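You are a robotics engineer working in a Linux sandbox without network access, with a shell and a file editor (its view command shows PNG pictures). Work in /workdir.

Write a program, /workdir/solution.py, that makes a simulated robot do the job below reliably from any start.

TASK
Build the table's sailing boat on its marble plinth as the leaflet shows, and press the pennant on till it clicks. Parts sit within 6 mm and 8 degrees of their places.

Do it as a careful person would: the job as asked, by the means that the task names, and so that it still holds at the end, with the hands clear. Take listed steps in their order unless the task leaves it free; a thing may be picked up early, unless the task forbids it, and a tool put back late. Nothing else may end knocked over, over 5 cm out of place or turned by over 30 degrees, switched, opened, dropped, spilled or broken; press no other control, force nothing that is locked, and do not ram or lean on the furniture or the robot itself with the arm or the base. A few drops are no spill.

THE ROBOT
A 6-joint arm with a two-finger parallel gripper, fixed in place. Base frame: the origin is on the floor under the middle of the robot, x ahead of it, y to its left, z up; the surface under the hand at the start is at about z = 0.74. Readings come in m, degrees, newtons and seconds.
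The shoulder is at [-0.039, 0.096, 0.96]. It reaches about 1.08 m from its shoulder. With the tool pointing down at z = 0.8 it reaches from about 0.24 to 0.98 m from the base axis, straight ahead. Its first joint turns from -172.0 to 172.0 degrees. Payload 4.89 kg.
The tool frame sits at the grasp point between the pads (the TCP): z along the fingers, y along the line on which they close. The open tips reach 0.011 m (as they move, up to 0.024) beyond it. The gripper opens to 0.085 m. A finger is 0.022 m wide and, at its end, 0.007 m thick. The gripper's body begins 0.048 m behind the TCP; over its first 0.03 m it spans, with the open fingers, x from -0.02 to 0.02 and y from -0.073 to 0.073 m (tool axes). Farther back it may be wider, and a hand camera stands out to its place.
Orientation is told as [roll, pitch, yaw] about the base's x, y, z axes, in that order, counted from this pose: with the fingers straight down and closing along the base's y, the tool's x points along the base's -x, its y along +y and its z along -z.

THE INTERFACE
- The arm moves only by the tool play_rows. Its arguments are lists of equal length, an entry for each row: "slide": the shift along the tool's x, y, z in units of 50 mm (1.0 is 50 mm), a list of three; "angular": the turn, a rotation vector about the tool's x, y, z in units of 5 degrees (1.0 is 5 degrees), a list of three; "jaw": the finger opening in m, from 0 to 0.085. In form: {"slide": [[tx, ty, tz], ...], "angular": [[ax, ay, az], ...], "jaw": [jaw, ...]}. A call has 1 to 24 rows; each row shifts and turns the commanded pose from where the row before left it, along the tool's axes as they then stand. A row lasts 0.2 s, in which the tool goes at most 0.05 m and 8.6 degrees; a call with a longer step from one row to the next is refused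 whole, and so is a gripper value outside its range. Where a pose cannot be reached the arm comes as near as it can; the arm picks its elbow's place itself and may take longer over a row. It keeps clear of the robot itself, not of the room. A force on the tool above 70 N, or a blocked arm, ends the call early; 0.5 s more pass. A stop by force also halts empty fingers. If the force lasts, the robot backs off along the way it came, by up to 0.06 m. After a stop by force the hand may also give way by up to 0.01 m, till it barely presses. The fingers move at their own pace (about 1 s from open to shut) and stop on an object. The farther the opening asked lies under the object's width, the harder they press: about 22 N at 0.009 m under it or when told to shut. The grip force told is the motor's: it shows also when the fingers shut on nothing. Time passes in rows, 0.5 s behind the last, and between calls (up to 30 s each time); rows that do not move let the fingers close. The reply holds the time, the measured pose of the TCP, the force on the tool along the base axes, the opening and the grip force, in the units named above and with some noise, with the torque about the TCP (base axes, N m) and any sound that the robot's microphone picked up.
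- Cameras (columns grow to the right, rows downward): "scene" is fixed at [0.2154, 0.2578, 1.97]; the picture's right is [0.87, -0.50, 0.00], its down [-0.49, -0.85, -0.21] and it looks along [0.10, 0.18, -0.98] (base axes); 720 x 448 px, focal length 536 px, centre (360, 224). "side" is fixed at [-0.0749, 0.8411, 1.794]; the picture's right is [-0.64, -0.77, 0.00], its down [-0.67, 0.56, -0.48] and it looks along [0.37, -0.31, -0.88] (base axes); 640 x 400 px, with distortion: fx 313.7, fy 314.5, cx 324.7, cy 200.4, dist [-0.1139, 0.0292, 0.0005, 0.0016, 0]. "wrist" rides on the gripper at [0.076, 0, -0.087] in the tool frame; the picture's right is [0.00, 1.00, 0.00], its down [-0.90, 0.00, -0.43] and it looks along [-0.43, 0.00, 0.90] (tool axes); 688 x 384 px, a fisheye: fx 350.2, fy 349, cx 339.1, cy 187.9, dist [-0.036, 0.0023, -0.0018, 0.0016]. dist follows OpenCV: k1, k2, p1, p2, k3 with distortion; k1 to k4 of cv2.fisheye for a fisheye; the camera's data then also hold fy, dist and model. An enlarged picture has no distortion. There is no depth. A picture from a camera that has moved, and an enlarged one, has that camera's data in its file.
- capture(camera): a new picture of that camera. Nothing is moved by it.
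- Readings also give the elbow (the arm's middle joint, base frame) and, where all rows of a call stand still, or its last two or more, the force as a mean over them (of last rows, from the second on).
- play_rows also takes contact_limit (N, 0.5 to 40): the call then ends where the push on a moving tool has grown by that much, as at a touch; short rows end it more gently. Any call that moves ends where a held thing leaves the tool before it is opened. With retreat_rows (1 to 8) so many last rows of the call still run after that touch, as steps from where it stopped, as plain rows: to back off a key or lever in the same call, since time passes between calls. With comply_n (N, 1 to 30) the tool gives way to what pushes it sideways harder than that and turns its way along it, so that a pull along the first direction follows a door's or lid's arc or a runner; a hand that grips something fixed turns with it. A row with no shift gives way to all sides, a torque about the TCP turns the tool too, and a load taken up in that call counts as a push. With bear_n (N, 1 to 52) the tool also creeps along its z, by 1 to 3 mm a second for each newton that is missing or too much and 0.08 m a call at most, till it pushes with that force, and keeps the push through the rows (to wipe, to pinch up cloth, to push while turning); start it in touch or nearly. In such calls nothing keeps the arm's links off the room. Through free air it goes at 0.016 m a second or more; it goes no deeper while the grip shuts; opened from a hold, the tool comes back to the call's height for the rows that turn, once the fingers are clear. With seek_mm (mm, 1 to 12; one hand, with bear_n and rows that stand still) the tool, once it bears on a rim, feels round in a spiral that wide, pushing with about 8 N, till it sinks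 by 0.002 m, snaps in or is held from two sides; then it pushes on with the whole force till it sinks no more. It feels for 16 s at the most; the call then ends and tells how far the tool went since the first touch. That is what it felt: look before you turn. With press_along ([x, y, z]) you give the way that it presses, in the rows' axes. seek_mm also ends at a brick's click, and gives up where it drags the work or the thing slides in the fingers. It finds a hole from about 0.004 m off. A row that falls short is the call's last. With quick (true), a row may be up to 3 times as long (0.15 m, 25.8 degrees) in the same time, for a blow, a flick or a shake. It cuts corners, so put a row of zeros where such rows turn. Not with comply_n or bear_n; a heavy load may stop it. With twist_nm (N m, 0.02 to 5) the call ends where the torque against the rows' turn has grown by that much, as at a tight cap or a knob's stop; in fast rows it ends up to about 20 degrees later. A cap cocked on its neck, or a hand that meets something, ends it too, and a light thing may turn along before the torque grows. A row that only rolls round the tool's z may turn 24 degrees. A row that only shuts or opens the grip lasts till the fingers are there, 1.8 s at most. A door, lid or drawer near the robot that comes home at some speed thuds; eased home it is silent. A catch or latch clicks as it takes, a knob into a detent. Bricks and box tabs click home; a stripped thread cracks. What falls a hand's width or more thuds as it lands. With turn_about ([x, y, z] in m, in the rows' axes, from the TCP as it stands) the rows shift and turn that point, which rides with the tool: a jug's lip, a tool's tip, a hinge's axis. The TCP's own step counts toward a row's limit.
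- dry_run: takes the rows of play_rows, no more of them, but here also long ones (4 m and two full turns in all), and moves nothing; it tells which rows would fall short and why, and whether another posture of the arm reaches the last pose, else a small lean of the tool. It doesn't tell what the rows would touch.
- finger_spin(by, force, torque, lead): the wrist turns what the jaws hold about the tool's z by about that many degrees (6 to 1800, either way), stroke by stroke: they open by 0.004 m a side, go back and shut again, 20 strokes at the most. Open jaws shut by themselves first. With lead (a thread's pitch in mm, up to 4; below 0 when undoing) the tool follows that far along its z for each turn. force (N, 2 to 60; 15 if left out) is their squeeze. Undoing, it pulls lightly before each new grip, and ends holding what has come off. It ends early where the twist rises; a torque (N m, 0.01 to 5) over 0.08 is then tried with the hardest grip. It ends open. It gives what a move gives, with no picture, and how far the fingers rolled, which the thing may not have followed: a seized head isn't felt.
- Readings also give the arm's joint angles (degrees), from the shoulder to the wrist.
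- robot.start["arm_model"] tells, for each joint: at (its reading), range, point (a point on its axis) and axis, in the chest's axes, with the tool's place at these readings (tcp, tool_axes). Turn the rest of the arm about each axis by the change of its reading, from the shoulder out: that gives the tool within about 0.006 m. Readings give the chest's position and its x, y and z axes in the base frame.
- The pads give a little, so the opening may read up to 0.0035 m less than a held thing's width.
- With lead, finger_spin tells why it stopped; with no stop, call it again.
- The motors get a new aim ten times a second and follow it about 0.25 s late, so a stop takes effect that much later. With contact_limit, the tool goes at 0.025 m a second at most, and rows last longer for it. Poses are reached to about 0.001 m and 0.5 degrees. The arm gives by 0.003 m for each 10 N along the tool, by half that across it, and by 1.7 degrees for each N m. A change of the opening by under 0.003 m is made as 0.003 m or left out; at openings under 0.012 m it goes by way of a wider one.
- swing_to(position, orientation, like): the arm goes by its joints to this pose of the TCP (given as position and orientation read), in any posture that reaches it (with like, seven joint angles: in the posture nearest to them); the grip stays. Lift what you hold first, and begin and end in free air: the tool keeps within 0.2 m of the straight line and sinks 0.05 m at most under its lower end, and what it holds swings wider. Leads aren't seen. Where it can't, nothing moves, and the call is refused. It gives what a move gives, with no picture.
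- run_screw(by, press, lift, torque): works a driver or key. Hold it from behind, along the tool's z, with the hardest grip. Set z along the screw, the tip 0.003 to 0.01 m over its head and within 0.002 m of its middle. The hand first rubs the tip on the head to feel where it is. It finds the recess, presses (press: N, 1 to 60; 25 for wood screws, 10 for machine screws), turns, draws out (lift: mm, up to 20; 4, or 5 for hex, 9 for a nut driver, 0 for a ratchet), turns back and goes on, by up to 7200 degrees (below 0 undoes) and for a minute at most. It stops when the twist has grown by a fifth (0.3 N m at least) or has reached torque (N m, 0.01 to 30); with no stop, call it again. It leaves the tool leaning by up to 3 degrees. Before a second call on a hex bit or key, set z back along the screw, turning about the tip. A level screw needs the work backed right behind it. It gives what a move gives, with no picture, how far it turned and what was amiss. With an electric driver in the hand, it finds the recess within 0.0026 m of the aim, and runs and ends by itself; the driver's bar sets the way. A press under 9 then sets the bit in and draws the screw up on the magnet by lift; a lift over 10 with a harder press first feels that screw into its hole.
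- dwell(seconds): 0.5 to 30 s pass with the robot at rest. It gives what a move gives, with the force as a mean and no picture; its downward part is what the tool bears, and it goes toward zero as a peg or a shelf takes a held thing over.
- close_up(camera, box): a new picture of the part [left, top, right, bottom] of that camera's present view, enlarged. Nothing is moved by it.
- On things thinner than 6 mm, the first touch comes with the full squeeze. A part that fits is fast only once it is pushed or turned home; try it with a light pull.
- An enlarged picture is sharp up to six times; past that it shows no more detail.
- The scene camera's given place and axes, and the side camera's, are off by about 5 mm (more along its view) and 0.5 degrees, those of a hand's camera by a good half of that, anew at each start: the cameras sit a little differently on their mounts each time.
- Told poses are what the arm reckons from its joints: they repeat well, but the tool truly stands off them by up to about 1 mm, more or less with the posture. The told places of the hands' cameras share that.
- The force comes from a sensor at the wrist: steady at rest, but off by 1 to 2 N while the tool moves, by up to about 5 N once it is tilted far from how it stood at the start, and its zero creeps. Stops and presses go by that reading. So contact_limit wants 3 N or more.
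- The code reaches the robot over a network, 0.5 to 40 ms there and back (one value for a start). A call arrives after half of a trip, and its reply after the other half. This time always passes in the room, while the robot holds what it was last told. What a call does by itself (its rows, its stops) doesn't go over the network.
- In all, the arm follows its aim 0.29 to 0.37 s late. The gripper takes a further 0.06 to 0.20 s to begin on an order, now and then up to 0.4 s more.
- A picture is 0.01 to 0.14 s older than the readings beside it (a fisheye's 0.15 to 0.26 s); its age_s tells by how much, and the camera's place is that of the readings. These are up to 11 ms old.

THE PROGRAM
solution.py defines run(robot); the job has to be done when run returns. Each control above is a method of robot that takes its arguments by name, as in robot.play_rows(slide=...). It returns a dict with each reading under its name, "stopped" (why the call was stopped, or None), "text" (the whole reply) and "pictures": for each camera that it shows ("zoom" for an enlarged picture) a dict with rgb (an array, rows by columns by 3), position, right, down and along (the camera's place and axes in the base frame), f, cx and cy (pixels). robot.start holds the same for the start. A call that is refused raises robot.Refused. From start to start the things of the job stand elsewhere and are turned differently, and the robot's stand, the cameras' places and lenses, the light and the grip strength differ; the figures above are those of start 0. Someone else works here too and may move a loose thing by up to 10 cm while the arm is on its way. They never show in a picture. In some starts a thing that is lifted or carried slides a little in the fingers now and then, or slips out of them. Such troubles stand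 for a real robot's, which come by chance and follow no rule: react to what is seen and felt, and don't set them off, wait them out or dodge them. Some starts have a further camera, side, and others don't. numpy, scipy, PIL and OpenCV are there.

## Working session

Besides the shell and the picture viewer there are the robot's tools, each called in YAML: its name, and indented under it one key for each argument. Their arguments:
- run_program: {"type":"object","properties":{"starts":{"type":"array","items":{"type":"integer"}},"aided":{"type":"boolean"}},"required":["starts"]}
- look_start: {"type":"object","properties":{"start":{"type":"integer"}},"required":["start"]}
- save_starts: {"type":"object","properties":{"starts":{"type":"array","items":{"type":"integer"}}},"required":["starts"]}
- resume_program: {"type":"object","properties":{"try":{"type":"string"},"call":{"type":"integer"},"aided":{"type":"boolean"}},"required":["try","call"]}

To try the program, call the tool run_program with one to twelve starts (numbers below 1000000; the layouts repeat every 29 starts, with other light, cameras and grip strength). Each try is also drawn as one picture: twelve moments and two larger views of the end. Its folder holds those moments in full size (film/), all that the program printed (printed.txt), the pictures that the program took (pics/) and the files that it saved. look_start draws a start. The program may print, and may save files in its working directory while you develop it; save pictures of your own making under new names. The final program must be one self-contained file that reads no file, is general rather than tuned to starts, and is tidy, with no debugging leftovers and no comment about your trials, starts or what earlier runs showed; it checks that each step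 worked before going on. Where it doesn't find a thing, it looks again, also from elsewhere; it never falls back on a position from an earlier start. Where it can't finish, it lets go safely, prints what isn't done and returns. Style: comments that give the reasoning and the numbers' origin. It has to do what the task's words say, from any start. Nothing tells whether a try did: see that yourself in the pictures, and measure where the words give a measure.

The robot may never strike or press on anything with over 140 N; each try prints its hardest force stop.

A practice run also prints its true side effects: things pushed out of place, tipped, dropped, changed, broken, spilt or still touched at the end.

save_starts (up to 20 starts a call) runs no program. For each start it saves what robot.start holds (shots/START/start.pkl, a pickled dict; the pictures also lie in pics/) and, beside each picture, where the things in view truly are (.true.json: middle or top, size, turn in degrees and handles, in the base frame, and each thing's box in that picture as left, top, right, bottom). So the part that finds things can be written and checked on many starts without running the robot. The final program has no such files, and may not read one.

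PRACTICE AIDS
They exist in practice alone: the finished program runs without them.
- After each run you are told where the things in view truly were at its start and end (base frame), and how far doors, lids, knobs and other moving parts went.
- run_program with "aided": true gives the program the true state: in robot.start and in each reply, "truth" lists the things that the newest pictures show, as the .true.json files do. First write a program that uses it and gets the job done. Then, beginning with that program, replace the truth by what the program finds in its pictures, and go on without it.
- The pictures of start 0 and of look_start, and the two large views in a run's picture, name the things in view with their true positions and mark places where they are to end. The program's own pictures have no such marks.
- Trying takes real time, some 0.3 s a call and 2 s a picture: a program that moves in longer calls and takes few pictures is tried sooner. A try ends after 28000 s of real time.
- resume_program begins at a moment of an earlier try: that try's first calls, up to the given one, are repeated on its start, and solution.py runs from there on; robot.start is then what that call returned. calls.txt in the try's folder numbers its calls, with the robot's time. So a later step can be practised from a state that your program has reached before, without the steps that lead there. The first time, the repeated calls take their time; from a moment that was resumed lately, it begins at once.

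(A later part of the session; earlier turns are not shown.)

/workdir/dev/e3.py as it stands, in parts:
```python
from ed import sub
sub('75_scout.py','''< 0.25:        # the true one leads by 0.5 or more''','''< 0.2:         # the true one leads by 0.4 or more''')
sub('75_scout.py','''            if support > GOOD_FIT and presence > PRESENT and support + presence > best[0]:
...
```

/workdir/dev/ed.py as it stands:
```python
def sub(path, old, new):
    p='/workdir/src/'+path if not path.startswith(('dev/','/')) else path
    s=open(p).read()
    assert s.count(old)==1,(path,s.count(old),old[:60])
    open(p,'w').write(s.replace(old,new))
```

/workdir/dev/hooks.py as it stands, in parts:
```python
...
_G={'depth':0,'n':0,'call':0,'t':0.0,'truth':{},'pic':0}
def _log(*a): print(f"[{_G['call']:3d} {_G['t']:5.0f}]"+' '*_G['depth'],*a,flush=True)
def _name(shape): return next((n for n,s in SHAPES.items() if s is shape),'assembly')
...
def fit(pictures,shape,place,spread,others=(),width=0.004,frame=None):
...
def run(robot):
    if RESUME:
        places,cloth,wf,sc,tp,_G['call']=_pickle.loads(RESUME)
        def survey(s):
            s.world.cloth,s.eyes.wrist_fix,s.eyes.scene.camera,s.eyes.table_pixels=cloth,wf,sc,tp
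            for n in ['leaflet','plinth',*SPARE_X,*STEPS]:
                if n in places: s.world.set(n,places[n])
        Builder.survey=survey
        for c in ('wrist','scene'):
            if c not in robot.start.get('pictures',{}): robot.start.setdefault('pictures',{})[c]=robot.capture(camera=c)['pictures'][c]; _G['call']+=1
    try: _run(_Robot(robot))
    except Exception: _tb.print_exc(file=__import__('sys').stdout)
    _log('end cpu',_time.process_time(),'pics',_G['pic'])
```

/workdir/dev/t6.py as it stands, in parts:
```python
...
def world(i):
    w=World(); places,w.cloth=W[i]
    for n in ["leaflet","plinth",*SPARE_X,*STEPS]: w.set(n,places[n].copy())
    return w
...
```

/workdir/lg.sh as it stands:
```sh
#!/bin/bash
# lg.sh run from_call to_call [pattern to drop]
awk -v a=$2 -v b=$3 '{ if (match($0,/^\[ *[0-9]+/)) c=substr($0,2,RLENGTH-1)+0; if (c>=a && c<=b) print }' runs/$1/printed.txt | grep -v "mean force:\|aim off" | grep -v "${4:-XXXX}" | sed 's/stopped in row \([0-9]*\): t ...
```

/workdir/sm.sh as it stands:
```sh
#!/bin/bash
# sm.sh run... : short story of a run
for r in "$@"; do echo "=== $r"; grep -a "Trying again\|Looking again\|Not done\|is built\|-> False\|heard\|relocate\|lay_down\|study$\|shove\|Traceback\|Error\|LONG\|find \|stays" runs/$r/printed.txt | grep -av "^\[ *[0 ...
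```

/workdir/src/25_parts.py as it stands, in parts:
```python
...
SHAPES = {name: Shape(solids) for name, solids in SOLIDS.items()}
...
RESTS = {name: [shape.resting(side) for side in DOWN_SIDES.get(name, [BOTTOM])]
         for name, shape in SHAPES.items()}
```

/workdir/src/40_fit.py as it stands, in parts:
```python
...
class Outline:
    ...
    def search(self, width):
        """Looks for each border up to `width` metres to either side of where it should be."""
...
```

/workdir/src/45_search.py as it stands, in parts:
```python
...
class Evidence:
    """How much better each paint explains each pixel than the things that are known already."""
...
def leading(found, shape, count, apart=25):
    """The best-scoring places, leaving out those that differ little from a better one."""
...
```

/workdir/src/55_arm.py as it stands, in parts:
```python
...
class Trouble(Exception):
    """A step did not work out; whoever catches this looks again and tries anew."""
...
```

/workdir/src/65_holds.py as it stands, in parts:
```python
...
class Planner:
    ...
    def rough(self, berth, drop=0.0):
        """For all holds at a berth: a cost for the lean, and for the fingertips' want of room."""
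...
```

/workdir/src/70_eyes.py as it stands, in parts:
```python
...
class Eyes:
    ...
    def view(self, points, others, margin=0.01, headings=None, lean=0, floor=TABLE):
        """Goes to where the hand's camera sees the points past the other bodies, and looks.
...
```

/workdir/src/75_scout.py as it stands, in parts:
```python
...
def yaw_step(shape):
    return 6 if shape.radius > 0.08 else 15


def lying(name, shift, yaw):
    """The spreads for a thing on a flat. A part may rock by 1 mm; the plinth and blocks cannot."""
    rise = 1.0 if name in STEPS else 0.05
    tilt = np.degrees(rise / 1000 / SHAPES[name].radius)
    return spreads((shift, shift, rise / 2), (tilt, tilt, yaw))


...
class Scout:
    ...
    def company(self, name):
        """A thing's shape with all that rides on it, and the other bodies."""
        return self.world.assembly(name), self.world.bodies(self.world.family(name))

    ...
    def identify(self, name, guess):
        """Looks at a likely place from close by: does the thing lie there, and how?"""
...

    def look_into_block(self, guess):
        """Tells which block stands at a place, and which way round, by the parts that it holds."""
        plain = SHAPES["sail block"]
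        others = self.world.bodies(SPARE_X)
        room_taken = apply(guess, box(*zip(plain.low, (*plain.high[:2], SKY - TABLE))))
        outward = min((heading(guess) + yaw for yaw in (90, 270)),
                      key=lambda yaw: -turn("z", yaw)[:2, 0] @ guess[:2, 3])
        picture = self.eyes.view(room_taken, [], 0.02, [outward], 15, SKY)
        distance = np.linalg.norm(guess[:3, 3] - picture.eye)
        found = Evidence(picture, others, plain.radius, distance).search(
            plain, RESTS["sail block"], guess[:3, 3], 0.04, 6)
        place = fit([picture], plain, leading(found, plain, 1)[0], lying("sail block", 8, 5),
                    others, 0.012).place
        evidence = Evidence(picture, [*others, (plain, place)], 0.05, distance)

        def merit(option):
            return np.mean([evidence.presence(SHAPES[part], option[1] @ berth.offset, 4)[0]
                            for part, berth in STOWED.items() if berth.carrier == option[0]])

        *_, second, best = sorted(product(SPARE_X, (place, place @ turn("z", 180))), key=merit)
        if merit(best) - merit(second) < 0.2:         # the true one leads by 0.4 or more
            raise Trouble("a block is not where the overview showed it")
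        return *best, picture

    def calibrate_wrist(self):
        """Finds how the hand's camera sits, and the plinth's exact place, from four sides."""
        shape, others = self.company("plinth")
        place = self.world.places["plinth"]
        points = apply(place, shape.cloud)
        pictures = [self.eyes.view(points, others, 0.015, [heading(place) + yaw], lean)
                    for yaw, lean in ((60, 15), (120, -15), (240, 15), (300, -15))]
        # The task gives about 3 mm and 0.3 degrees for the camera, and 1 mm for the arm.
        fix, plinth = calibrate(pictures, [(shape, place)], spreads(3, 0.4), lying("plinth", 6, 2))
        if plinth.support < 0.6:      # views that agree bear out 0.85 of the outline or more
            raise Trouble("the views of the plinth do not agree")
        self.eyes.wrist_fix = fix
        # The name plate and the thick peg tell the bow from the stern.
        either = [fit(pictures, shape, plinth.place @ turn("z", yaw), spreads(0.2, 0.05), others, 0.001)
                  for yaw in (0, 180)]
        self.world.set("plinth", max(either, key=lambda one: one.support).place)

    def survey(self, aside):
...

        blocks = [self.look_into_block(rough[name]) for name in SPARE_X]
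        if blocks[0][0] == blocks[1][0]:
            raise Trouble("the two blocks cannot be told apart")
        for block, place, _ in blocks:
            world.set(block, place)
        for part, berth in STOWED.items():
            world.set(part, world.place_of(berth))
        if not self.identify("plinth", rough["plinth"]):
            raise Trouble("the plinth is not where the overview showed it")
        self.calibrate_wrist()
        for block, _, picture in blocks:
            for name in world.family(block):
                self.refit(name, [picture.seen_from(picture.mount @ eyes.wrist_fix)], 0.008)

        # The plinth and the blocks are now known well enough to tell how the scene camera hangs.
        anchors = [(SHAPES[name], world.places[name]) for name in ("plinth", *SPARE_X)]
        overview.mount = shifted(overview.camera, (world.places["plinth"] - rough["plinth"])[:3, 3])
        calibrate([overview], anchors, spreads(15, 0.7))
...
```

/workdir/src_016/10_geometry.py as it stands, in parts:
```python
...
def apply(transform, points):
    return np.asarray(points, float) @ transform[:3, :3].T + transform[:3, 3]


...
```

```bash
cd /workdir; cat src/65_holds.py src/32_arm_model.py
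```

```text
# --------------------------------------------------------------------------- choosing holds

ALONG, ACROSS = (1, 0, 0), (0, 1, 0)


def round_pinches(middle, axis, angles, width, cost=0.0):
    """Pinches on something round, turned about its axis from the one across the boat."""
    return [(middle, turn(axis, angle)[:3, 1], width, cost + abs(angle) / 150) for angle in angles]


def mast_pinches(z, cost=0.0):
    return round_pinches((0, 0, z), "z", (0, -15, 15, -35, 35), 11, cost)


def neck_pinches(*heights):
    """Pinches on a square tenon, near either of its sides: these reach a sail that lies flat."""
    return [((0, y, z), ALONG, 8, 1) for y in (-2.5, 2.5) for z in heights]


def flag_pinch(yaw):
    """A pinch from the flag's tip to the far side of the pennant's cap."""
    closing = turn("z", yaw)[:3, 0]
    return (0, 0, 11.5) - 16.5 * closing, closing, 48, 1


# Where a part can be pinched: the middle between the pads (mm), the line on which they close,
# the width there (mm), and a cost that puts the firmest pinches first. The dear ones serve to
# fetch a part out of a tight spot, or to stand it up again if it has fallen.
PINCHES = {
    "hull": [((x, 0, -7), ACROSS, 58, abs(x) / 40) for x in (0, -20, 20)]
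    + [((-28, 0, 6), ALONG, 8, 2), ((-10, 0, -23), UP, 46, 1)],
    "cabin": [((x, 0, 12), ACROSS, 36, abs(x + 23) / 60) for x in (-23, -45, 0)]
    + [((-23, 0, 10), ALONG, 78, 1), ((-23, 0, 10), UP, 20, 1)],
    "lifebuoy": [((0, 0, 5.3), turn("z", yaw)[:3, 1], 36, 0) for yaw in range(0, 180, 15)],
    # The wheel rolls off single spokes, so each pad takes two.
    "wheel": round_pinches((-8, 0, 23.5), "x", (-22.5, 22.5, -67.5, 67.5), 32.3, 0.2)
    + [((-1.9, 0, 21), ALONG, 15.8, 0), ((0, 0, -12), ACROSS, 8, 1), ((-4, 0, 9.2), UP, 62.5, 2)]
    + [((1.5, 0, z), ACROSS, 12, 0.5) for z in (6, 22)],
    "rudder": [((-13, 0, 7.3), ALONG, 42, 0.1), ((-13, 0, 7.3), UP, 15.4, 1)]
    + [((x, 0, 7.3), ACROSS, 12, 0) for x in (-13, 0)],
    "mizzen": mast_pinches(102) + mast_pinches(85, 0.1) + neck_pinches(9, 13),
    "jib": [((0, 0, 22), ACROSS, 8, 0), ((-22, 0, 75), ACROSS, 4.2, 1)] + neck_pinches(10, 14),
    "main sail": mast_pinches(157) + mast_pinches(135, 0.1) + neck_pinches(20, 28),
    "pennant": round_pinches((0, 0, 11), "z", (0, -15, 15, -35, 35), 15)
    + [flag_pinch(-9), flag_pinch(9), ((0, 0, 11), UP, 22, 1)],
}
APPROACH = 0.05       # the hand comes in along its own axis over this distance
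SHOVE = 0.05          # how far a part is pushed when no hold reaches it
EXTRA_LEG = 2.0       # the cost of setting a part down and taking it anew


@lru_cache(maxsize=None)
def all_holds(name):
    """Every pinch at every lean and depth: tool poses in the part's frame, widths and costs."""
    tools, widths, costs = [], [], []
    for middle, closing, width, cost in PINCHES[name]:
        for lean, flip in product(range(0, 360, 10), (0, 180)):
            frame = pose(np.array(middle) / 1000) @ tipping(ACROSS, closing)
            frame = frame @ turn("y", lean) @ turn("z", flip)
            for aside, depth in product((0, -4, 4, -7, 7), (2, 4, 7, 11, 15)):
                tools.append(frame @ pose((aside / 1000, 0, depth / 1000 - finger_reach(width / 1000))))
                widths.append(width / 1000)
                costs.append(cost + 1.5 / depth + 1.5 / (11 - abs(aside)))      # far from the pad's edges
    return np.array(tools), np.array(widths), np.array(costs)


def openings(width):
    """The usual opening round a part, and a narrow one. Under 0.012 m the jaws make a detour."""
    return [min(OPEN, max(width + 2 * side, 0.014)) for side in (0.006, 0.003)]


@lru_cache(maxsize=None)
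def fits_in_hand(name, index):
    """Whether both pads and nothing else meet the part, in the hold and on the way into it."""
    tools, widths, _ = all_holds(name)
    back, width = inverse(tools[index]), widths[index]
    points = apply(back, SHAPES[name].cloud)
    if hand_gap(points, width + 0.003) < 0.0009 or any(
            hand_gap(points + (0, 0, way), openings(width)[1]) < 0.002 for way in (0.015, 0.03)):
        return False
    # A pad that lands 1.5 mm off must not press on a sail either: that would jam the tenon.
    x, y, z = apply(back, SHAPES[name].fine_cloud).T
    inside = np.minimum(0.011 - np.abs(x), 0.019 - np.abs(z - finger_reach(width) + 0.019))
    if np.any(np.abs(np.abs(y[inside > -0.0015]) - width / 2 - 0.01) < 0.0095):
        return False
    gripped = y[(inside > 0.0015) & (np.abs(y) < width / 2 + 0.001)]
    return len(gripped) > 0 and np.ptp(gripped) > width - 0.0025


def tenon_in_sight(name, hold, width):
    """The share of the tenon's tip that the hand's camera sees in a hold."""
    tip = box((-4, 4), (-4, 4), (1.5 - TENON,)) / 1000
    bodies = [(SHAPES[name], np.eye(4)), (hand_shape(round(width * 1000)), hold)]
    return in_sight(apply(hold, CAMERA[:3, 3]), tip, bodies)


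class Planner:
    """Finds the hold, and if need be the stops on the way, that bring a part to its seat."""

    def __init__(self, world, name, failed=()):
        self.world, self.name = world, name
        self.tools, self.widths, self.costs = all_holds(name)
        for hold in failed:       # holds like one that has failed are tried last
            alike = np.linalg.norm(self.tools[:, :3] - hold[:3], axis=1) < (0.4, 0.4, 0.4, 0.012)
            self.costs = self.costs + 0.8 * alike.all(1)
        self.room = Room(world.bodies([name]))
        self.rough_costs, self.visits = {}, {}

    def support(self, berth):
        """The height of the flat that the part stands on; a masthead has none."""
        place = self.world.place_of(berth)
        if berth.carrier == "main sail":
            return TABLE
        if self.name in WITH_TENON and berth.entry:
            return place[2, 3]
        return apply(place, SHAPES[self.name].corners)[:, 2].min()

    def tip_height(self, berth, holds, width):
        """How far the fingertips stay above that flat, in one hold or in many."""
        heights = box_heights(self.world.place_of(berth) @ holds, width)
        return heights[..., :TIP_BOXES].min(-1) - self.support(berth)

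    def drop(self, berth):
        """How far short of its seat a part may be let go: once a tenon is well in, it slides on."""
        return 0.008 if self.name in WITH_TENON and berth.entry else 0.0

    def rough(self, berth, drop=0.0):
        """For all holds at a berth: a cost for the lean, and for the fingertips' want of room."""
        if (berth, drop) not in self.rough_costs:
            tools = self.world.place_of(berth) @ self.tools
            lean = np.degrees(np.arccos(np.clip(-tools[:, 2, 2], -1, 1)))
            height = np.zeros(len(tools))
            for width in np.unique(self.widths):
                same = self.widths == width
                height[same] = np.where(box_heights(tools[same], width).min(1) < TABLE - drop, -1,
                                        self.tip_height(berth, self.tools[same], width))
            cost = 0.5 * (lean / 45) ** 2 + (lean > 63) + np.where(
                height > 0.0014, (0.0008 / np.maximum(height, 1e-4)) ** 2, 1.5 - height / 0.005)
            self.rough_costs[berth, drop] = np.where((lean < 82) & (height > 0.0014 - drop), cost, np.inf)
        return self.rough_costs[berth, drop]

    def visit(self, berth, hold, width):
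        """The least gap as the hand comes to a berth and leaves it, and the opening to use there."""
        tool = self.world.place_of(berth) @ hold
        backed = [joints_for(tool @ pose((0, 0, -back))) for back in (0, 0.015, 0.03, APPROACH)]
        raised = [joints_for(shifted(tool, share * (berth.entry + 0.02) * UP)) for share in (0.5, 1)]
        if any(joints is None for joints in backed + raised) or np.ptp([j[5] for j in backed + raised]) > 90:
            return -1.0, None
        support = self.support(berth)

        def least(postures, jaw):
            return min(self.room.gap(joints, jaw, support=support) for joints in postures)

        carried = least(raised, width)
        if carried < 0.001:
            return carried, None
        wide, narrow = openings(width)
        gap = min(carried, least(backed, wide))
        if gap < 0.004:
            other = min(carried, least(backed, narrow))
            if other > gap + 0.001:
                return other, narrow
        return gap, wide

    def tightness(self, berth, index):
        """A cost for the gaps that a hold leaves at a berth."""
        if (berth, index) not in self.visits:
            gap, _ = self.visit(berth, self.tools[index], self.widths[index])
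            self.visits[berth, index] = 0.5 * (0.005 / gap) ** 2 if gap > 0.0018 else np.inf
        return self.visits[berth, index]

    def leg(self, source, target, bound=np.inf):
        """The cheapest hold that serves at both berths, as (cost, index), if it beats the bound."""
        rough = self.costs + self.rough(source) + self.rough(target, self.drop(target))
        best = bound, None
        for index in np.argsort(rough):
            cost = rough[index]
            if cost >= best[0] - 0.1:         # a gain this small is not worth looking for
                break
            if not fits_in_hand(self.name, index):
                continue
            if self.name in WITH_TENON and target.entry:
                cost += 3 * max(0, 0.5 - tenon_in_sight(self.name, self.tools[index], self.widths[index]))
            for berth in (target, source):
                if cost < best[0]:
                    cost += self.tightness(berth, index)
            if cost < best[0]:
                best = cost, index
        return best

    def fallback(self, hold, width):
        """The best berth that a part can be put in with the hold that the hand has on it now."""
        for berths in (STEPS[self.name], self.holes(), self.table_berths()):
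            usable = [berth for berth in berths if self.serves(berth, hold, width)]
            if usable:
                return max(usable, key=lambda berth: -(self.world.place_of(berth) @ hold)[2, 2])
        return None

    def serves(self, berth, hold, width):
        """Whether a hold will do at a berth; a part may fall 2 mm."""
        return (self.tip_height(berth, hold, width) > -0.002 - self.drop(berth)
                and self.visit(berth, hold, width)[0] > 0.001)

    def takes_part(self, berth):
        """Whether the part has room at a berth; the rudder's blade has to hang beside the block."""
        cloud = SHAPES[self.name].cloud
        hanging = apply(berth.offset, cloud[(cloud[:, 2] < -0.002) & (cloud[:, 0] < -0.006)])
        over_block = np.all(np.abs(hanging[:, :2]) < SHAPES[berth.carrier].high[:2] + 0.002, axis=1)
        gaps = self.room.tree.query(apply(self.world.place_of(berth), cloud[cloud[:, 2] > 0.006]))[0]
        return not over_block.any() and gaps.min() > 0.004

    def holes(self):
        """The places on the blocks where the part can be set down for a while."""
        return ([berth for berth in spare_berths(self.name) if self.takes_part(berth)]
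                + (PENNANT_PROPS if self.name == "pennant" else []))

    def table_berths(self):
        """The ways in which the part can be laid down on a free spot."""
        spot = pose(self.world.free_spot(self.name))
        return [Berth(None, spot @ turn("z", yaw) @ rest)
                for rest in RESTS[self.name] for yaw in range(0, 360, 45)]

    def route(self, source):
        """The first leg of the best way from a berth to the seat: (hold's index, berth), or None."""
        best = np.inf, None, None
        reached = {goal: 0.0 for goal in STEPS[self.name]}      # berths, and the cost from each on
        stops = None
        for _ in range(4):
            for berth, onward in sorted(reached.items(), key=lambda item: item[1]):
                cost, index = self.leg(source, berth, best[0] - onward)
                if index is not None:
                    best = cost + onward, index, berth
            if best[0] < min(reached.values()) + EXTRA_LEG + 1.5:
                break
            stops = self.holes() + self.table_berths() if stops is None else stops
            further = {}
            for stop in stops:
                extra = EXTRA_LEG + (0 if stop.carrier else 1)      # a hole holds a part more surely
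                least = best[0] - extra - 0.5
                for berth, onward in reached.items():
                    cost, index = self.leg(stop, berth, least - onward)
                    if index is not None:
                        least = cost + onward
                        further[stop] = least + extra
            reached, stops = further, [stop for stop in stops if stop not in further]
            if not reached:
                break
        return None if best[1] is None else best[1:]

    def shove(self):
        """How to push a loose part toward open table with shut fingers: (tool, shift), or None."""
        place, whole = self.world.places[self.name], Room(self.world.bodies())
        points, middle = apply(place, SHAPES[self.name].cloud), apply(place, SHAPES[self.name].middle)
        support = points[:, 2].min()
        upper = points[points[:, 2] > support + 0.003]
        options = []
        for yaw in range(0, 360, 20):
            way = turn("z", yaw)
            shift = SHOVE * way[:3, 0]
            gaps = [self.room.tree.query(upper + share * shift)[0].min() for share in (0.3, 0.6, 1)]
            if min(gaps) < 0.002 or self.world.on_cloth(middle + shift) < 0.04:
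                continue
            ahead, aside, _ = apply(inverse(way), points - middle).T
            behind = ahead[np.abs(aside) < 0.01].min() - 0.011
            for back, roll, lean, flip in product((0.005, 0.015), (0, -30, 30), (0, -25, 25), (0, 180)):
                tool = (pose(middle) @ way @ pose((behind - back, 0, 0)) @ turn("x", 180 + roll)
                        @ turn("y", lean) @ turn("z", flip) @ pose((0, 0, -finger_reach(0))))
                tool = shifted(tool, (support + 0.003 - box_heights(tool, 0).min()) * UP)
                options.append((back + (abs(roll) + abs(lean)) / 3000 - min(gaps[-1], 0.06), (tool, shift)))

        def blocked(option):
            tool, shift = option
            checks = [(whole, tool @ pose((0, 0, -back))) for back in (0, 0.02, APPROACH)]
            checks += [(self.room, shifted(tool, share * shift)) for share in (0.3, 0.6, 1)]
            free = all((joints := joints_for(one)) is not None
                       and room.gap(joints, 0, support=support) > 0.002 for room, one in checks)
            return 0 if free else np.inf

        return cheapest(options, blocked)


# The arm's sizes, from the axes and points in robot.start["arm_model"].
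SHOULDER = np.array([0.06, 0.0, 0.96])
UPPER_ARM, FOREARM, WRIST_OUT, WRIST_ON, WRIST_TO_TCP = 0.425, 0.392, 0.134, 0.1, 0.2421
# The hand's camera in the tool frame, as the task gives it; the columns are right, down, along.
CAMERA = pose((0.076, 0, -0.087)) @ turn("y", -25.5) @ turn("z", 90)
LINK_RADII = np.array([0.085, 0.07, 0.075, 0.055, 0.06, 0.06, 0.044])     # read off pictures
LINK_BALLS = (3, 10, 3, 12, 5, 4, 7)
# The joints' ranges with a reserve. The elbow and the wrist also keep away from their stretched
# postures, in which a short row would need a long swing. The first two joints are limited by
# the robot's body behind the shoulder, whose extent was mapped with dry_run.
JOINT_LOW = np.array([-88, -30, 14, -50, 25, -171])
JOINT_HIGH = np.array([118, 105, 155, 255, 146, 171])


def joints_for(tool):
    """The six joint angles for a pose of the TCP, in the elbow-up posture; None if out of reach."""
    along = tool[:3, 2]
    wrist = tool[:3, 3] - WRIST_TO_TCP * along - SHOULDER
    out = np.hypot(wrist[0], wrist[1])
    if out < WRIST_OUT + 0.05:
        return None
    base = np.arctan2(wrist[1], wrist[0]) - np.arcsin(WRIST_OUT / out)
    ahead = np.array([np.cos(base), np.sin(base), 0.0])
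    sideways = np.arcsin(np.clip(along[0] * ahead[1] - along[1] * ahead[0], -1, 1))
    pitch = np.arctan2(-along @ ahead, -along[2])
    reach = wrist @ ahead - WRIST_ON * np.cos(pitch)
    rise = wrist[2] + WRIST_ON * np.sin(pitch)
    cosine = (reach ** 2 + rise ** 2 - UPPER_ARM ** 2 - FOREARM ** 2) / (2 * UPPER_ARM * FOREARM)
    if abs(cosine) > 1:
        return None
    elbow = np.arccos(cosine)
    lift = np.arctan2(reach, rise) - np.arctan2(FOREARM * np.sin(elbow), UPPER_ARM + FOREARM * cosine)
    rest = np.sin(pitch) * UP - np.cos(pitch) * ahead
    roll = np.arctan2(-tool[:3, 1] @ rest, tool[:3, 0] @ rest)
    joints = np.degrees([base, lift, elbow, lift + elbow - pitch, np.pi / 2 + sideways, roll])
    if joints[0] > 108 + 3.6 * joints[1]:     # turned left and leaning back, the arm meets the body
        return None
    return joints if np.all((joints >= JOINT_LOW) & (joints <= JOINT_HIGH)) else None


def posture(joints):
    """The pose of the TCP, and the corners of the arm's middle line from shoulder to hand."""
    base, lift, elbow, bend, swivel, roll = np.radians(joints)
    ahead = np.array([np.cos(base), np.sin(base), 0.0])
    left = np.array([-ahead[1], ahead[0], 0.0])
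    pitch = lift + elbow - bend
    onward = np.cos(pitch) * ahead - np.sin(pitch) * UP
    down = -np.cos(pitch) * UP - np.sin(pitch) * ahead
    along = down * np.sin(swivel) + left * np.cos(swivel)
    across = left * np.sin(swivel) - down * np.cos(swivel)
    axes = np.array([np.sin(roll) * across - np.cos(roll) * onward,
                     np.cos(roll) * across + np.sin(roll) * onward, along]).T
    knee = SHOULDER + UPPER_ARM * (np.sin(lift) * ahead + np.cos(lift) * UP)
    cuff = knee + FOREARM * (np.sin(lift + elbow) * ahead + np.cos(lift + elbow) * UP)
    wrist = cuff + WRIST_OUT * left + WRIST_ON * onward
    out = WRIST_OUT * left
    line = np.array([SHOULDER, SHOULDER + out, knee + out, knee, cuff, cuff + out, wrist,
                     wrist + 0.135 * along])
    return pose(wrist + WRIST_TO_TCP * along, axes), line


def arm_balls(line):
    """The arm as balls along its middle line: their middles and radii, from shoulder to hand."""
    link = np.repeat(np.arange(len(LINK_BALLS)), LINK_BALLS)
    share = np.concatenate([np.linspace(0, 1, count) for count in LINK_BALLS])[:, None]
    return line[link] * (1 - share) + line[link + 1] * share, LINK_RADII[link]


TIP_BOXES = 3         # the first boxes below make up the fingertip, which is known exactly
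BOX_DOUBT = np.array([0, 0, 0, 1, 2, 2, 3, 3, 3]) / 1000


@lru_cache(maxsize=None)
def hand_boxes(jaw_mm):
    """Boxes round the hand in the tool frame: their middles and half sizes, for the side y > 0."""
    half, tip = jaw_mm / 2, finger_reach(jaw_mm / 1000) * 1000
    spans = np.array([
        [(-11, 11), (half, half + 7.5), (tip - 38, tip)],           # the pad
        [(-8, 8), (half, half + 11), (tip - 38, tip - 7)],          # its backing, in two steps
        [(-8, 8), (half, half + 16), (tip - 38, tip - 15)],
        [(-14, 14), (half, half + 24), (tip - 52, tip - 28)],       # the knuckles
        [(-20, 20), (min(half, half / 2 + 6), half + 31), (tip - 72, tip - 38)],
        [(-20, 20), (-64, 64), (-102, -48)],                        # the palm and the links
        [(60, 104), (-17, 17), (-122, -77)],                        # the camera
        [(30, 75), (-8, 8), (-146, -100)],                          # its bracket
        [(-58, -30), (-18, 18), (-137, -83)],                       # the box at the back
    ], float) / 1000
    return spans.mean(2), np.ptp(spans, axis=2) / 2
```

```bash
cd /workdir/dev; cat > /tmp/e1.py <<'EOF'
from ed import sub
sub('75_scout.py','''    def look_into_block(self, guess):
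''','''    def roughly(self, name, guess, picture, others):
        """A large thing's place to a few millimetres, before the hand's camera is calibrated."""
        shape = SHAPES[name]
        evidence = Evidence(picture, others, shape.radius, np.linalg.norm(guess[:3, 3] - picture.eye))
        found = evidence.search(shape, RESTS[name], guess[:3, 3], 0.04, yaw_step(shape))
        return fit([picture], shape, leading(found, shape, 1)[0], lying(name, 8, 5), others, 0.012).place

    def look_into_block(self, guess):
''')
sub('75_scout.py','''        distance = np.linalg.norm(guess[:3, 3] - picture.eye)
        found = Evidence(picture, others, plain.radius, distance).search(
            plain, RESTS["sail block"], guess[:3, 3], 0.04, 6)
        place = fit([picture], plain, leading(found, plain, 1)[0], lying("sail block", 8, 5),
                    others, 0.012).place
        evidence = Evidence(picture, [*others, (plain, place)], 0.05, distance)
''','''        place = self.roughly("sail block", guess, picture, others)
        evidence = Evidence(picture, [*others, (plain, place)], 0.05,
                            np.linalg.norm(place[:3, 3] - picture.eye))
''')
sub('75_scout.py','''        shape, others = self.company("plinth")
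        place = self.world.places["plinth"]
        points = apply(place, shape.cloud)
        pictures''','''        shape, others = self.company("plinth")
        guess = self.world.places["plinth"]
        first = self.eyes.view(apply(guess, shape.cloud), others, 0.03)
        place = self.roughly("plinth", guess, first, others)
        points = apply(place, shape.cloud)
        pictures''')
sub('75_scout.py','''        if not self.identify("plinth", rough["plinth"]):
            raise Trouble("the plinth is not where the overview showed it")
''','')
EOF
PYTHONPATH=. python /tmp/e1.py; cd ..; grep -a calibrate runs/020_start*/printed.txt | cut -c1-200
# make the tail of printed short
python - <<'EOF'
import re
s=open('/workdir/dev/hooks.py').read()
s=s.replace("""def _log(*a): print(f"[{_G['call']:3d} {_G['t']:5.0f}]"+' '*_G['depth'],*a,flush=True)""","""_F=open('log.txt','w')
_print=print
def print(*a,**k):
    _print(*a,**k); _print(*a,file=_F,flush=True)
def _log(*a): _print(f"[{_G['call']:3d} {_G['t']:5.0f}]"+' '*_G['depth'],*a,file=_F,flush=True)""")
s=s.replace("except Exception: _tb.print_exc(file=__import__('sys').stdout)","except Exception: print(_tb.format_exc())")
open('/workdir/dev/hooks.py','w').write(s)
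EOF
sed -i 's#runs/$r/printed.txt#$(ls runs/$r/log.txt 2>/dev/null || echo runs/$r/printed.txt)#' sm.sh
sed -i 's#runs/$1/printed.txt#$(ls runs/$1/log.txt 2>/dev/null || echo runs/$1/printed.txt)#' lg.sh
./build.sh dev; cat build.sh
```

```text
runs/020_start10/printed.txt:[ 12    25]  calibrate_wrist
runs/020_start10/printed.txt:[ 25    48]   calibrate [-0.6  1.7  3.5] [-0.07 -0.27  0.28] body [ 4.27 -0.61 -0.  ] [-0.    0.01 -0.07] [0.91 0.11]
runs/020_start10/printed.txt:[ 25    48]  calibrate [  0.85   1.57 -14.71] [ 0.02 -0.03  0.06] body [-0. -0. -0.] [-0.  0.  0.] [0.91 0.09]
runs/020_start12/printed.txt:[ 12    24]  calibrate_wrist
runs/020_start12/printed.txt:[ 25    48]   calibrate [ 2.32 -0.88  0.42] [-0.33 -0.13  0.12] body [-0.25  1.78  0.  ] [ 0.    0.01 -0.09] [0.91 0.1 ]
runs/020_start12/printed.txt:[ 25    48]  calibrate [ 0.   -0.44 -3.56] [-0.03  0.01 -0.03] body [ 0.  0. -0.] [ 0. -0.  0.] [0.92 0.05]
runs/020_start13/printed.txt:[ 12    25]  calibrate_wrist
runs/020_start13/printed.txt:[ 25    48]   calibrate [ 0.31 -0.4  -3.06] [ 0.06 -0.2   0.13] body [-1.6  -1.24 -0.  ] [-0.01  0.   -0.17] [0.9 0.1]
runs/020_start13/printed.txt:[ 25    48]  calibrate [-3.6  -0.01 -0.8 ] [-0.    0.19 -0.09] body [0. 0. 0.] [-0. -0.  0.] [0.69 0.29]
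runs/020_start9/printed.txt:[ 12    26]  calibrate_wrist
runs/020_start9/printed.txt:[ 25    50]   calibrate [-0.99 -0.51  0.38] [0.21 0.12 0.11] body [-1.77  0.08  0.  ] [-0.    0.04 -0.02] [0.9  0.11]
runs/020_start9/printed.txt:[ 25    50]  calibrate [ 9.01  1.98 -6.03] [ 0.1  -0.46 -0.18] body [-0. -0. -0.] [-0.  0.  0.] [0.92 0.08]
#!/bin/bash
# build.sh            -> final solution.py
# build.sh dev [state.pkl] -> with logging hooks (and a resumed world)
cd /workdir
cat src/*.py > solution.py
if [ "$1" = dev ]; then
  cat dev/hooks.py >> solution.py
  if [ -n "$2" ]; then python -c "import pickle,sys;b=open('$2','rb').read();print('RESUME =',b);print('resume at call',pickle.loads(b)[-1],file=sys.stderr)" >> solution.py; else echo "RESUME = None" >> solution.py; fi
fi
python -c "import solution"
```

run_program:
  starts: [3,11,0,1,14,15]
  aided: true

```text
start 3: the program ran to its end; ended at 877 s after 556 calls; force stops 0; side effects: none; picture: runs/021_start3/film.png
truly, at the start (base frame, m): boat hull middle [0.371, 0.826, 0.771], turned 24.0 degrees; blue cabin middle [0.803, 0.624, 0.75], turned -55.0 degrees; red lifebuoy middle [0.043, 0.718, 0.745], turned -152.0 degrees; steering wheel middle [0.174, 0.539, 0.771], turned 67.0 degrees; boat rudder middle [0.441, 0.551, 0.746], turned -42.0 degrees; blue mizzen sail middle [0.111, 0.512, 0.816], turned 1.0 degrees; orange jib sail middle [0.636, 0.614, 0.83], turned -1.0 degrees; white main sail middle [0.09, 0.582, 0.846], turned 1.0 degrees; red pennant middle [0.669, 0.543, 0.781], turned -1.0 degrees; sail block middle [0.081, 0.547, 0.755], turned 1.0 degrees; marble plinth middle [0.35, 0.655, 0.763], turned 0.0 degrees
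truly, at the end (base frame, m): boat hull middle [0.361, 0.654, 0.801], turned 0.0 degrees; blue cabin middle [0.354, 0.655, 0.826], turned 0.0 degrees; red lifebuoy middle [0.43, 0.655, 0.822], turned 90.0 degrees; steering wheel middle [0.29, 0.655, 0.825], turned 0.0 degrees; boat rudder middle [0.197, 0.654, 0.81], turned 0.0 degrees; blue mizzen sail middle [0.229, 0.654, 0.861], turned 0.0 degrees; orange jib sail middle [0.441, 0.654, 0.876], turned 0.0 degrees; white main sail middle [0.326, 0.655, 0.892], turned 0.0 degrees; red pennant middle [0.352, 0.654, 0.991], turned 0.0 degrees
Trying again, as there is no free way for the arm.
Trying again, as there is no free way for the arm.
The boat is built, and its pennant has clicked.

start 11: the program ran to its end; ended at 705 s after 436 calls; force stops 0; side effects: none; picture: runs/021_start11/film.png
truly, at the start (base frame, m): boat hull middle [0.271, 0.76, 0.771], turned 4.0 degrees; blue cabin middle [0.772, 0.579, 0.75], turned -73.0 degrees; red lifebuoy middle [0.073, 0.641, 0.745], turned 155.0 degrees; steering wheel middle [0.062, 0.817, 0.748], turned 64.0 degrees; boat rudder middle [0.434, 0.69, 0.761], turned -7.0 degrees; blue mizzen sail middle [-0.038, 0.563, 0.816], turned 18.0 degrees; orange jib sail middle [0.589, 0.636, 0.83], turned -5.0 degrees; white main sail middle [-0.079, 0.623, 0.846], turned 18.0 degrees; red pennant middle [0.616, 0.563, 0.781], turned -5.0 degrees
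truly, at the end (base frame, m): boat hull middle [0.26, 0.655, 0.801], turned 0.0 degrees; blue cabin middle [0.253, 0.655, 0.826], turned 0.0 degrees; red lifebuoy middle [0.331, 0.654, 0.822], turned 0.0 degrees; steering wheel middle [0.189, 0.655, 0.825], turned 0.0 degrees; boat rudder middle [0.096, 0.656, 0.81], turned 0.0 degrees; blue mizzen sail middle [0.128, 0.656, 0.861], turned 0.0 degrees; orange jib sail middle [0.341, 0.654, 0.876], turned 0.0 degrees; white main sail middle [0.225, 0.655, 0.892], turned 0.0 degrees; red pennant middle [0.251, 0.655, 0.991], turned 0.0 degrees
Trying again, as the mizzen was not as it had been seen.
Trying again, as the main sail was not as it had been seen.
The boat is built, and its pennant has clicked.

start 0: the program ran to its end; ended at 828 s after 514 calls; force stops 0; side effects: none; picture: runs/021_start0/film.png
truly, at the start (base frame, m): boat hull middle [0.327, 0.724, 0.771], turned 126.0 degrees; blue cabin middle [0.787, 0.045, 0.75], turned -19.0 degrees; red lifebuoy middle [0.023, 0.821, 0.745], turned -62.0 degrees; steering wheel middle [0.055, 0.67, 0.748], turned 14.0 degrees; boat rudder middle [0.67, 0.378, 0.746], turned -53.0 degrees; blue mizzen sail middle [0.242, 0.52, 0.816], turned -34.0 degrees; orange jib sail middle [0.656, 0.205, 0.83], turned -33.0 degrees; white main sail middle [0.265, 0.589, 0.846], turned -34.0 degrees; red pennant middle [0.647, 0.128, 0.781], turned -33.0 degrees; sail block middle [0.238, 0.565, 0.755], turned -34.0 degrees; marble plinth middle [0.428, 0.428, 0.763], turned -45.0 degrees
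truly, at the end (base frame, m): boat hull middle [0.435, 0.42, 0.801], turned -45.0 degrees; blue cabin middle [0.43, 0.425, 0.826], turned -45.0 degrees; red lifebuoy middle [0.483, 0.37, 0.822], turned 45.0 degrees; steering wheel middle [0.385, 0.47, 0.825], turned -45.0 degrees; boat rudder middle [0.319, 0.537, 0.81], turned -45.0 degrees; blue mizzen sail middle [0.342, 0.514, 0.861], turned -45.0 degrees; orange jib sail middle [0.492, 0.363, 0.876], turned -45.0 degrees; white main sail middle [0.411, 0.446, 0.892], turned -45.0 degrees; red pennant middle [0.43, 0.428, 0.991], turned -45.0 degrees
Trying again, as the wheel has slipped out of the fingers.
The boat is built, and its pennant has clicked.

start 1: the program ran to its end; ended at 932 s after 583 calls; force stops 0; side effects: none; picture: runs/021_start1/film.png
truly, at the start (base frame, m): boat hull middle [0.595, 0.483, 0.771], turned -43.0 degrees; blue cabin middle [0.818, 0.195, 0.75], turned -177.0 degrees; red lifebuoy middle [0.307, 0.844, 0.745], turned 47.0 degrees; steering wheel middle [0.354, 0.399, 0.748], turned 8.0 degrees; boat rudder middle [0.636, 0.54, 0.746], turned -39.0 degrees; blue mizzen sail middle [0.359, 0.635, 0.816], turned -32.0 degrees; orange jib sail middle [0.666, 0.212, 0.83], turned -53.0 degrees; white main sail middle [0.379, 0.706, 0.846], turned -32.0 degrees; red pennant middle [0.63, 0.143, 0.781], turned -53.0 degrees; marble plinth middle [0.499, 0.428, 0.763], turned -45.0 degrees; sail block middle [0.353, 0.681, 0.755], turned -32.0 degrees
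truly, at the end (base frame, m): boat hull middle [0.505, 0.421, 0.801], turned -45.0 degrees; blue cabin middle [0.5, 0.426, 0.826], turned -45.0 degrees; red lifebuoy middle [0.554, 0.372, 0.822], turned 134.0 degrees; steering wheel middle [0.455, 0.471, 0.825], turned -45.0 degrees; boat rudder middle [0.389, 0.537, 0.81], turned -45.0 degrees; blue mizzen sail middle [0.412, 0.513, 0.861], turned -45.0 degrees; orange jib sail middle [0.562, 0.364, 0.876], turned -45.0 degrees; white main sail middle [0.48, 0.445, 0.892], turned -45.0 degrees; red pennant middle [0.499, 0.426, 0.991], turned -45.0 degrees
Trying again, as the cabin has slipped out of the fingers.
Trying again, as the rudder has slipped out of the fingers.
Trying again, as the rudder has slipped out of the fingers.
Trying again, as the rudder was not as it had been seen.
The boat is built, and its pennant has clicked.

start 14: the program ran to its end; ended at 760 s after 502 calls; force stops 0; side effects: none; picture: runs/021_start14/film.png
truly, at the start (base frame, m): boat hull middle [0.34, 0.442, 0.771], turned -51.0 degrees; blue cabin middle [0.717, 0.485, 0.75], turned 20.0 degrees; red lifebuoy middle [0.184, 0.734, 0.745], turned -19.0 degrees; steering wheel middle [0.11, 0.706, 0.748], turned -73.0 degrees; boat rudder middle [0.603, 0.529, 0.746], turned 54.0 degrees; blue mizzen sail middle [0.299, 0.8, 0.816], turned -33.0 degrees; orange jib sail middle [0.688, 0.377, 0.83], turned -44.0 degrees; white main sail middle [0.319, 0.869, 0.846], turned -33.0 degrees; red pennant middle [0.664, 0.303, 0.781], turned -44.0 degrees
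truly, at the end (base frame, m): boat hull middle [0.434, 0.562, 0.801], turned -45.0 degrees; blue cabin middle [0.43, 0.568, 0.826], turned -45.0 degrees; red lifebuoy middle [0.484, 0.513, 0.822], turned 135.0 degrees; steering wheel middle [0.385, 0.612, 0.825], turned -45.0 degrees; boat rudder middle [0.318, 0.678, 0.81], turned -45.0 degrees; blue mizzen sail middle [0.342, 0.655, 0.861], turned -45.0 degrees; orange jib sail middle [0.491, 0.505, 0.876], turned -45.0 degrees; white main sail middle [0.41, 0.587, 0.892], turned -45.0 degrees; red pennant middle [0.429, 0.569, 0.991], turned -45.0 degrees
The boat is built, and its pennant has clicked.

start 15: the program ran to its end; ended at 734 s after 461 calls; force stops 0; side effects: none; picture: runs/021_start15/film.png
truly, at the start (base frame, m): boat hull middle [0.336, 0.804, 0.771], turned -42.0 degrees; blue cabin middle [0.682, 0.417, 0.75], turned 71.0 degrees; red lifebuoy middle [0.12, 0.641, 0.745], turned -80.0 degrees; steering wheel middle [0.072, 0.604, 0.748], turned 129.0 degrees; boat rudder middle [0.548, 0.219, 0.746], turned 179.0 degrees; blue mizzen sail middle [0.095, 0.797, 0.816], turned -35.0 degrees; orange jib sail middle [0.574, 0.51, 0.83], turned -39.0 degrees; white main sail middle [0.119, 0.866, 0.846], turned -35.0 degrees; red pennant middle [0.557, 0.434, 0.781], turned -39.0 degrees; sail block middle [0.091, 0.843, 0.755], turned -35.0 degrees; marble plinth middle [0.286, 0.64, 0.763], turned -45.0 degrees
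truly, at the end (base frame, m): boat hull middle [0.294, 0.633, 0.801], turned -45.0 degrees; blue cabin middle [0.288, 0.638, 0.826], turned -45.0 degrees; red lifebuoy middle [0.342, 0.585, 0.822], turned -135.0 degrees; steering wheel middle [0.243, 0.682, 0.825], turned -45.0 degrees; boat rudder middle [0.177, 0.748, 0.81], turned -45.0 degrees; blue mizzen sail middle [0.2, 0.725, 0.861], turned -45.0 degrees; orange jib sail middle [0.351, 0.576, 0.876], turned -45.0 degrees; white main sail middle [0.269, 0.657, 0.892], turned -45.0 degrees; red pennant middle [0.288, 0.639, 0.991], turned -45.0 degrees
The boat is built, and its pennant has clicked.
```

```bash
cd /workdir; ls runs/021_start3 | head -20; ./sm.sh 021_start3 021_start11 021_start0 021_start1 021_start14 021_start15
```

```text
calls.txt
f001_leaflet.jpg
f002_leaflet.jpg
f003_leaflet.jpg
f004_plinth.jpg
f005_plinth.jpg
f006_plinth.jpg
f007_sailblock.jpg
f008_sailblock.jpg
f009_sailblock.jpg
f010_fittingsblock.jpg
f011_fittingsblock.jpg
f012_fittingsblock.jpg
f013_hull.jpg
f014_hull.jpg
f015_hull.jpg
f016_sailblock.jpg
f017_sailblock.jpg
f018_plinth.jpg
f019_plinth.jpg
=== 021_start3
[ 40    89]   identify -> False
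[ 43    92]   identify -> False
      2 Trying again, as there is no free way for the arm.
[240   398]  lay_down
[427   681]   LONG FIRST ROW (0.05290604623744679, 0.4899447010038908) [  46.8   62.5   31.8   87.5   82.8 -133.3] [0.51 0.72 0.88] [0.49 0.
[521   819]  . 2  [ 367.8  655.5 1026.7] F [-1.4, 0.2, 16.0] w 0.0 heard: snap
The boat is built, and its pennant has clicked.
=== 021_start11
[188   315]  take_aim -> False
[188   315]  study
[241   400]   relocate mizzen
Trying again, as the mizzen was not as it had been seen.
[313   512]   relocate main sail
Trying again, as the main sail was not as it had been seen.
[400   642]  . 2  [ 266.   655.8 1026.1] F [-1.5, -0.4, 15.7] w 0.0 heard: snap
The boat is built, and its pennant has clicked.
=== 021_start0
[ 45   106]   measure -> False
[ 45   106]   find hull
[ 68   144]  take_aim -> False
[ 68   144]  study
Trying again, as the wheel has slipped out of the fingers.
[232   399]  take_aim -> False
[232   399]  study
[271   475]  take_aim -> False
[271   475]  study
[278   484]  take_aim -> False
[278   484]  study
[285   493]  take_aim -> False
[285   493]  study
[324   544]  take_aim -> False
[324   544]  study
[481   780]  . 2  [ 441.1  417.2 1026. ] F [-0.6, 1.3, 14.4] w 0.0 heard: snap
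The boat is built, and its pennant has clicked.
=== 021_start1
[ 62   123]  take_aim -> False
[ 62   123]  study
[104   189]   . 22  [555.7 486.2 866. ] F [0.9, -0.6, 0.2] w 0.0 heard: thud stopped in row 21: the held thing left the tool
Trying again, as the cabin has slipped out of the fingers.
Trying again, as the rudder has slipped out of the fingers.
[296   477]   identify -> False
Trying again, as the rudder has slipped out of the fingers.
[329   537]   relocate rudder
[336   548]    measure -> False
[339   550]    identify -> False
[339   550]    find rudder
Trying again, as the rudder was not as it had been seen.
[546   863]  . 2  [ 510.   415.4 1026.4] F [0.5, 0.8, 13.9] w 0.0 heard: snap
The boat is built, and its pennant has clicked.
=== 021_start14
[426   639]  lower -> False
[426   639]  study
[469   708]  . 2  [ 440.6  558.7 1026. ] F [-0.1, 1.1, 16.1] w 0.0 heard: snap
The boat is built, and its pennant has clicked.
=== 021_start15
[159   275]  take_aim -> False
[159   275]  study
[231   387]  take_aim -> False
[231   387]  study
[427   683]  . 2  [ 298.4  629.2 1026.3] F [-1.2, -0.6, 16.3] w 0.0 heard: snap
The boat is built, and its pennant has clicked.
```

run_program:
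  starts: [16,17,18,19]
  aided: true

```text
start 16: the program ran to its end; ended at 772 s after 503 calls; force stops 0; side effects: none; picture: runs/022_start16/film.png
truly, at the start (base frame, m): boat hull middle [0.678, -0.548, 0.771], turned -141.0 degrees; blue cabin middle [0.442, -0.639, 0.75], turned -92.0 degrees; red lifebuoy middle [0.589, -0.133, 0.745], turned 62.0 degrees; steering wheel middle [0.617, -0.204, 0.748], turned 34.0 degrees; boat rudder middle [0.508, -0.536, 0.746], turned 81.0 degrees; blue mizzen sail middle [0.86, -0.204, 0.816], turned -118.0 degrees; orange jib sail middle [0.369, -0.506, 0.83], turned -127.0 degrees; white main sail middle [0.931, -0.219, 0.846], turned -118.0 degrees; red pennant middle [0.293, -0.491, 0.781], turned -127.0 degrees; fittings block middle [0.347, -0.478, 0.76], turned -127.0 degrees; marble plinth middle [0.64, -0.357, 0.763], turned -135.0 degrees
truly, at the end (base frame, m): boat hull middle [0.633, -0.364, 0.801], turned -135.0 degrees; blue cabin middle [0.638, -0.359, 0.826], turned -135.0 degrees; red lifebuoy middle [0.585, -0.413, 0.822], turned 136.0 degrees; steering wheel middle [0.683, -0.314, 0.825], turned -135.0 degrees; boat rudder middle [0.748, -0.247, 0.81], turned -135.0 degrees; blue mizzen sail middle [0.725, -0.27, 0.861], turned -135.0 degrees; orange jib sail middle [0.576, -0.421, 0.876], turned -135.0 degrees; white main sail middle [0.658, -0.339, 0.892], turned -135.0 degrees; red pennant middle [0.639, -0.358, 0.991], turned -135.0 degrees; fittings block middle [0.347, -0.478, 0.76], turned -127.0 degrees
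Trying again, as the wheel has slipped out of the fingers.
Trying again, as the wheel was not as it had been seen.
Trying again, as the wheel has slipped out of the fingers.
Trying again, as the rudder has slipped out of the fingers.
The boat is built, and its pennant has clicked.

start 17: the program ran to its end; ended at 748 s after 457 calls; force stops 0; side effects: none; picture: runs/022_start17/film.png
truly, at the start (base frame, m): boat hull middle [0.715, 0.504, 0.771], turned 147.0 degrees; blue cabin middle [0.733, 0.128, 0.75], turned 90.0 degrees; red lifebuoy middle [0.14, 0.95, 0.745], turned -60.0 degrees; steering wheel middle [0.215, 0.864, 0.748], turned 82.0 degrees; boat rudder middle [0.82, 0.238, 0.746], turned -40.0 degrees; blue mizzen sail middle [0.261, 0.628, 0.816], turned -14.0 degrees; orange jib sail middle [0.657, 0.297, 0.83], turned -71.0 degrees; white main sail middle [0.259, 0.701, 0.846], turned -14.0 degrees; red pennant middle [0.602, 0.241, 0.781], turned -71.0 degrees; marble plinth middle [0.463, 0.534, 0.763], turned -45.0 degrees; sail block middle [0.242, 0.669, 0.755], turned -14.0 degrees; fittings block middle [0.621, 0.293, 0.76], turned -71.0 degrees
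truly, at the end (base frame, m): boat hull middle [0.47, 0.527, 0.801], turned -45.0 degrees; blue cabin middle [0.465, 0.532, 0.826], turned -44.0 degrees; red lifebuoy middle [0.519, 0.478, 0.822], turned 135.0 degrees; steering wheel middle [0.42, 0.576, 0.825], turned -45.0 degrees; boat rudder middle [0.354, 0.643, 0.81], turned -45.0 degrees; blue mizzen sail middle [0.377, 0.619, 0.861], turned -45.0 degrees; orange jib sail middle [0.527, 0.47, 0.876], turned -45.0 degrees; white main sail middle [0.446, 0.552, 0.892], turned -45.0 degrees; red pennant middle [0.465, 0.533, 0.991], turned -46.0 degrees
Trying again, as the fingers met something at the wheel.
The boat is built, and its pennant has clicked.

start 18: the program ran to its end; ended at 726 s after 443 calls; force stops 0; side effects: none; picture: runs/022_start18/film.png
truly, at the start (base frame, m): boat hull middle [0.454, 0.776, 0.771], turned 145.0 degrees; blue cabin middle [0.839, 0.268, 0.75], turned -60.0 degrees; red lifebuoy middle [0.314, 0.548, 0.745], turned -128.0 degrees; steering wheel middle [0.124, 0.687, 0.748], turned -67.0 degrees; boat rudder middle [0.33, 0.456, 0.746], turned -46.0 degrees; blue mizzen sail middle [0.233, 0.726, 0.816], turned -46.0 degrees; orange jib sail middle [0.722, 0.458, 0.83], turned -35.0 degrees; white main sail middle [0.27, 0.789, 0.846], turned -46.0 degrees; red pennant middle [0.71, 0.382, 0.781], turned -35.0 degrees; marble plinth middle [0.463, 0.534, 0.763], turned -45.0 degrees
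truly, at the end (base frame, m): boat hull middle [0.47, 0.527, 0.801], turned -45.0 degrees; blue cabin middle [0.465, 0.532, 0.826], turned -45.0 degrees; red lifebuoy middle [0.519, 0.478, 0.822], turned -45.0 degrees; steering wheel middle [0.42, 0.577, 0.825], turned -45.0 degrees; boat rudder middle [0.354, 0.643, 0.81], turned -45.0 degrees; blue mizzen sail middle [0.377, 0.62, 0.861], turned -45.0 degrees; orange jib sail middle [0.527, 0.47, 0.876], turned -45.0 degrees; white main sail middle [0.445, 0.551, 0.892], turned -45.0 degrees; red pennant middle [0.463, 0.533, 0.991], turned -46.0 degrees
The boat is built, and its pennant has clicked.

start 19: the program ran to its end; ended at 788 s after 510 calls; force stops 0; side effects: none; picture: runs/022_start19/film.png
truly, at the start (base frame, m): boat hull middle [0.487, 0.682, 0.771], turned -49.0 degrees; blue cabin middle [0.773, 0.444, 0.75], turned -77.0 degrees; red lifebuoy middle [0.278, 0.901, 0.745], turned 9.0 degrees; steering wheel middle [0.277, 0.487, 0.748], turned -126.0 degrees; boat rudder middle [0.399, 0.298, 0.746], turned -87.0 degrees; blue mizzen sail middle [0.15, 0.621, 0.816], turned -74.0 degrees; orange jib sail middle [0.622, 0.252, 0.83], turned -26.0 degrees; white main sail middle [0.212, 0.66, 0.846], turned -74.0 degrees; red pennant middle [0.622, 0.175, 0.781], turned -26.0 degrees; sail block middle [0.176, 0.659, 0.755], turned -74.0 degrees; marble plinth middle [0.428, 0.499, 0.763], turned -45.0 degrees
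truly, at the end (base frame, m): boat hull middle [0.435, 0.491, 0.801], turned -45.0 degrees; blue cabin middle [0.43, 0.497, 0.826], turned -45.0 degrees; red lifebuoy middle [0.484, 0.441, 0.822], turned -136.0 degrees; steering wheel middle [0.385, 0.541, 0.825], turned -45.0 degrees; boat rudder middle [0.319, 0.607, 0.81], turned -45.0 degrees; blue mizzen sail middle [0.342, 0.584, 0.861], turned -45.0 degrees; orange jib sail middle [0.491, 0.434, 0.876], turned -45.0 degrees; white main sail middle [0.411, 0.517, 0.892], turned -45.0 degrees; red pennant middle [0.43, 0.499, 0.991], turned -45.0 degrees
Trying again, as the grip failed at the lifebuoy.
The boat is built, and its pennant has clicked.
```

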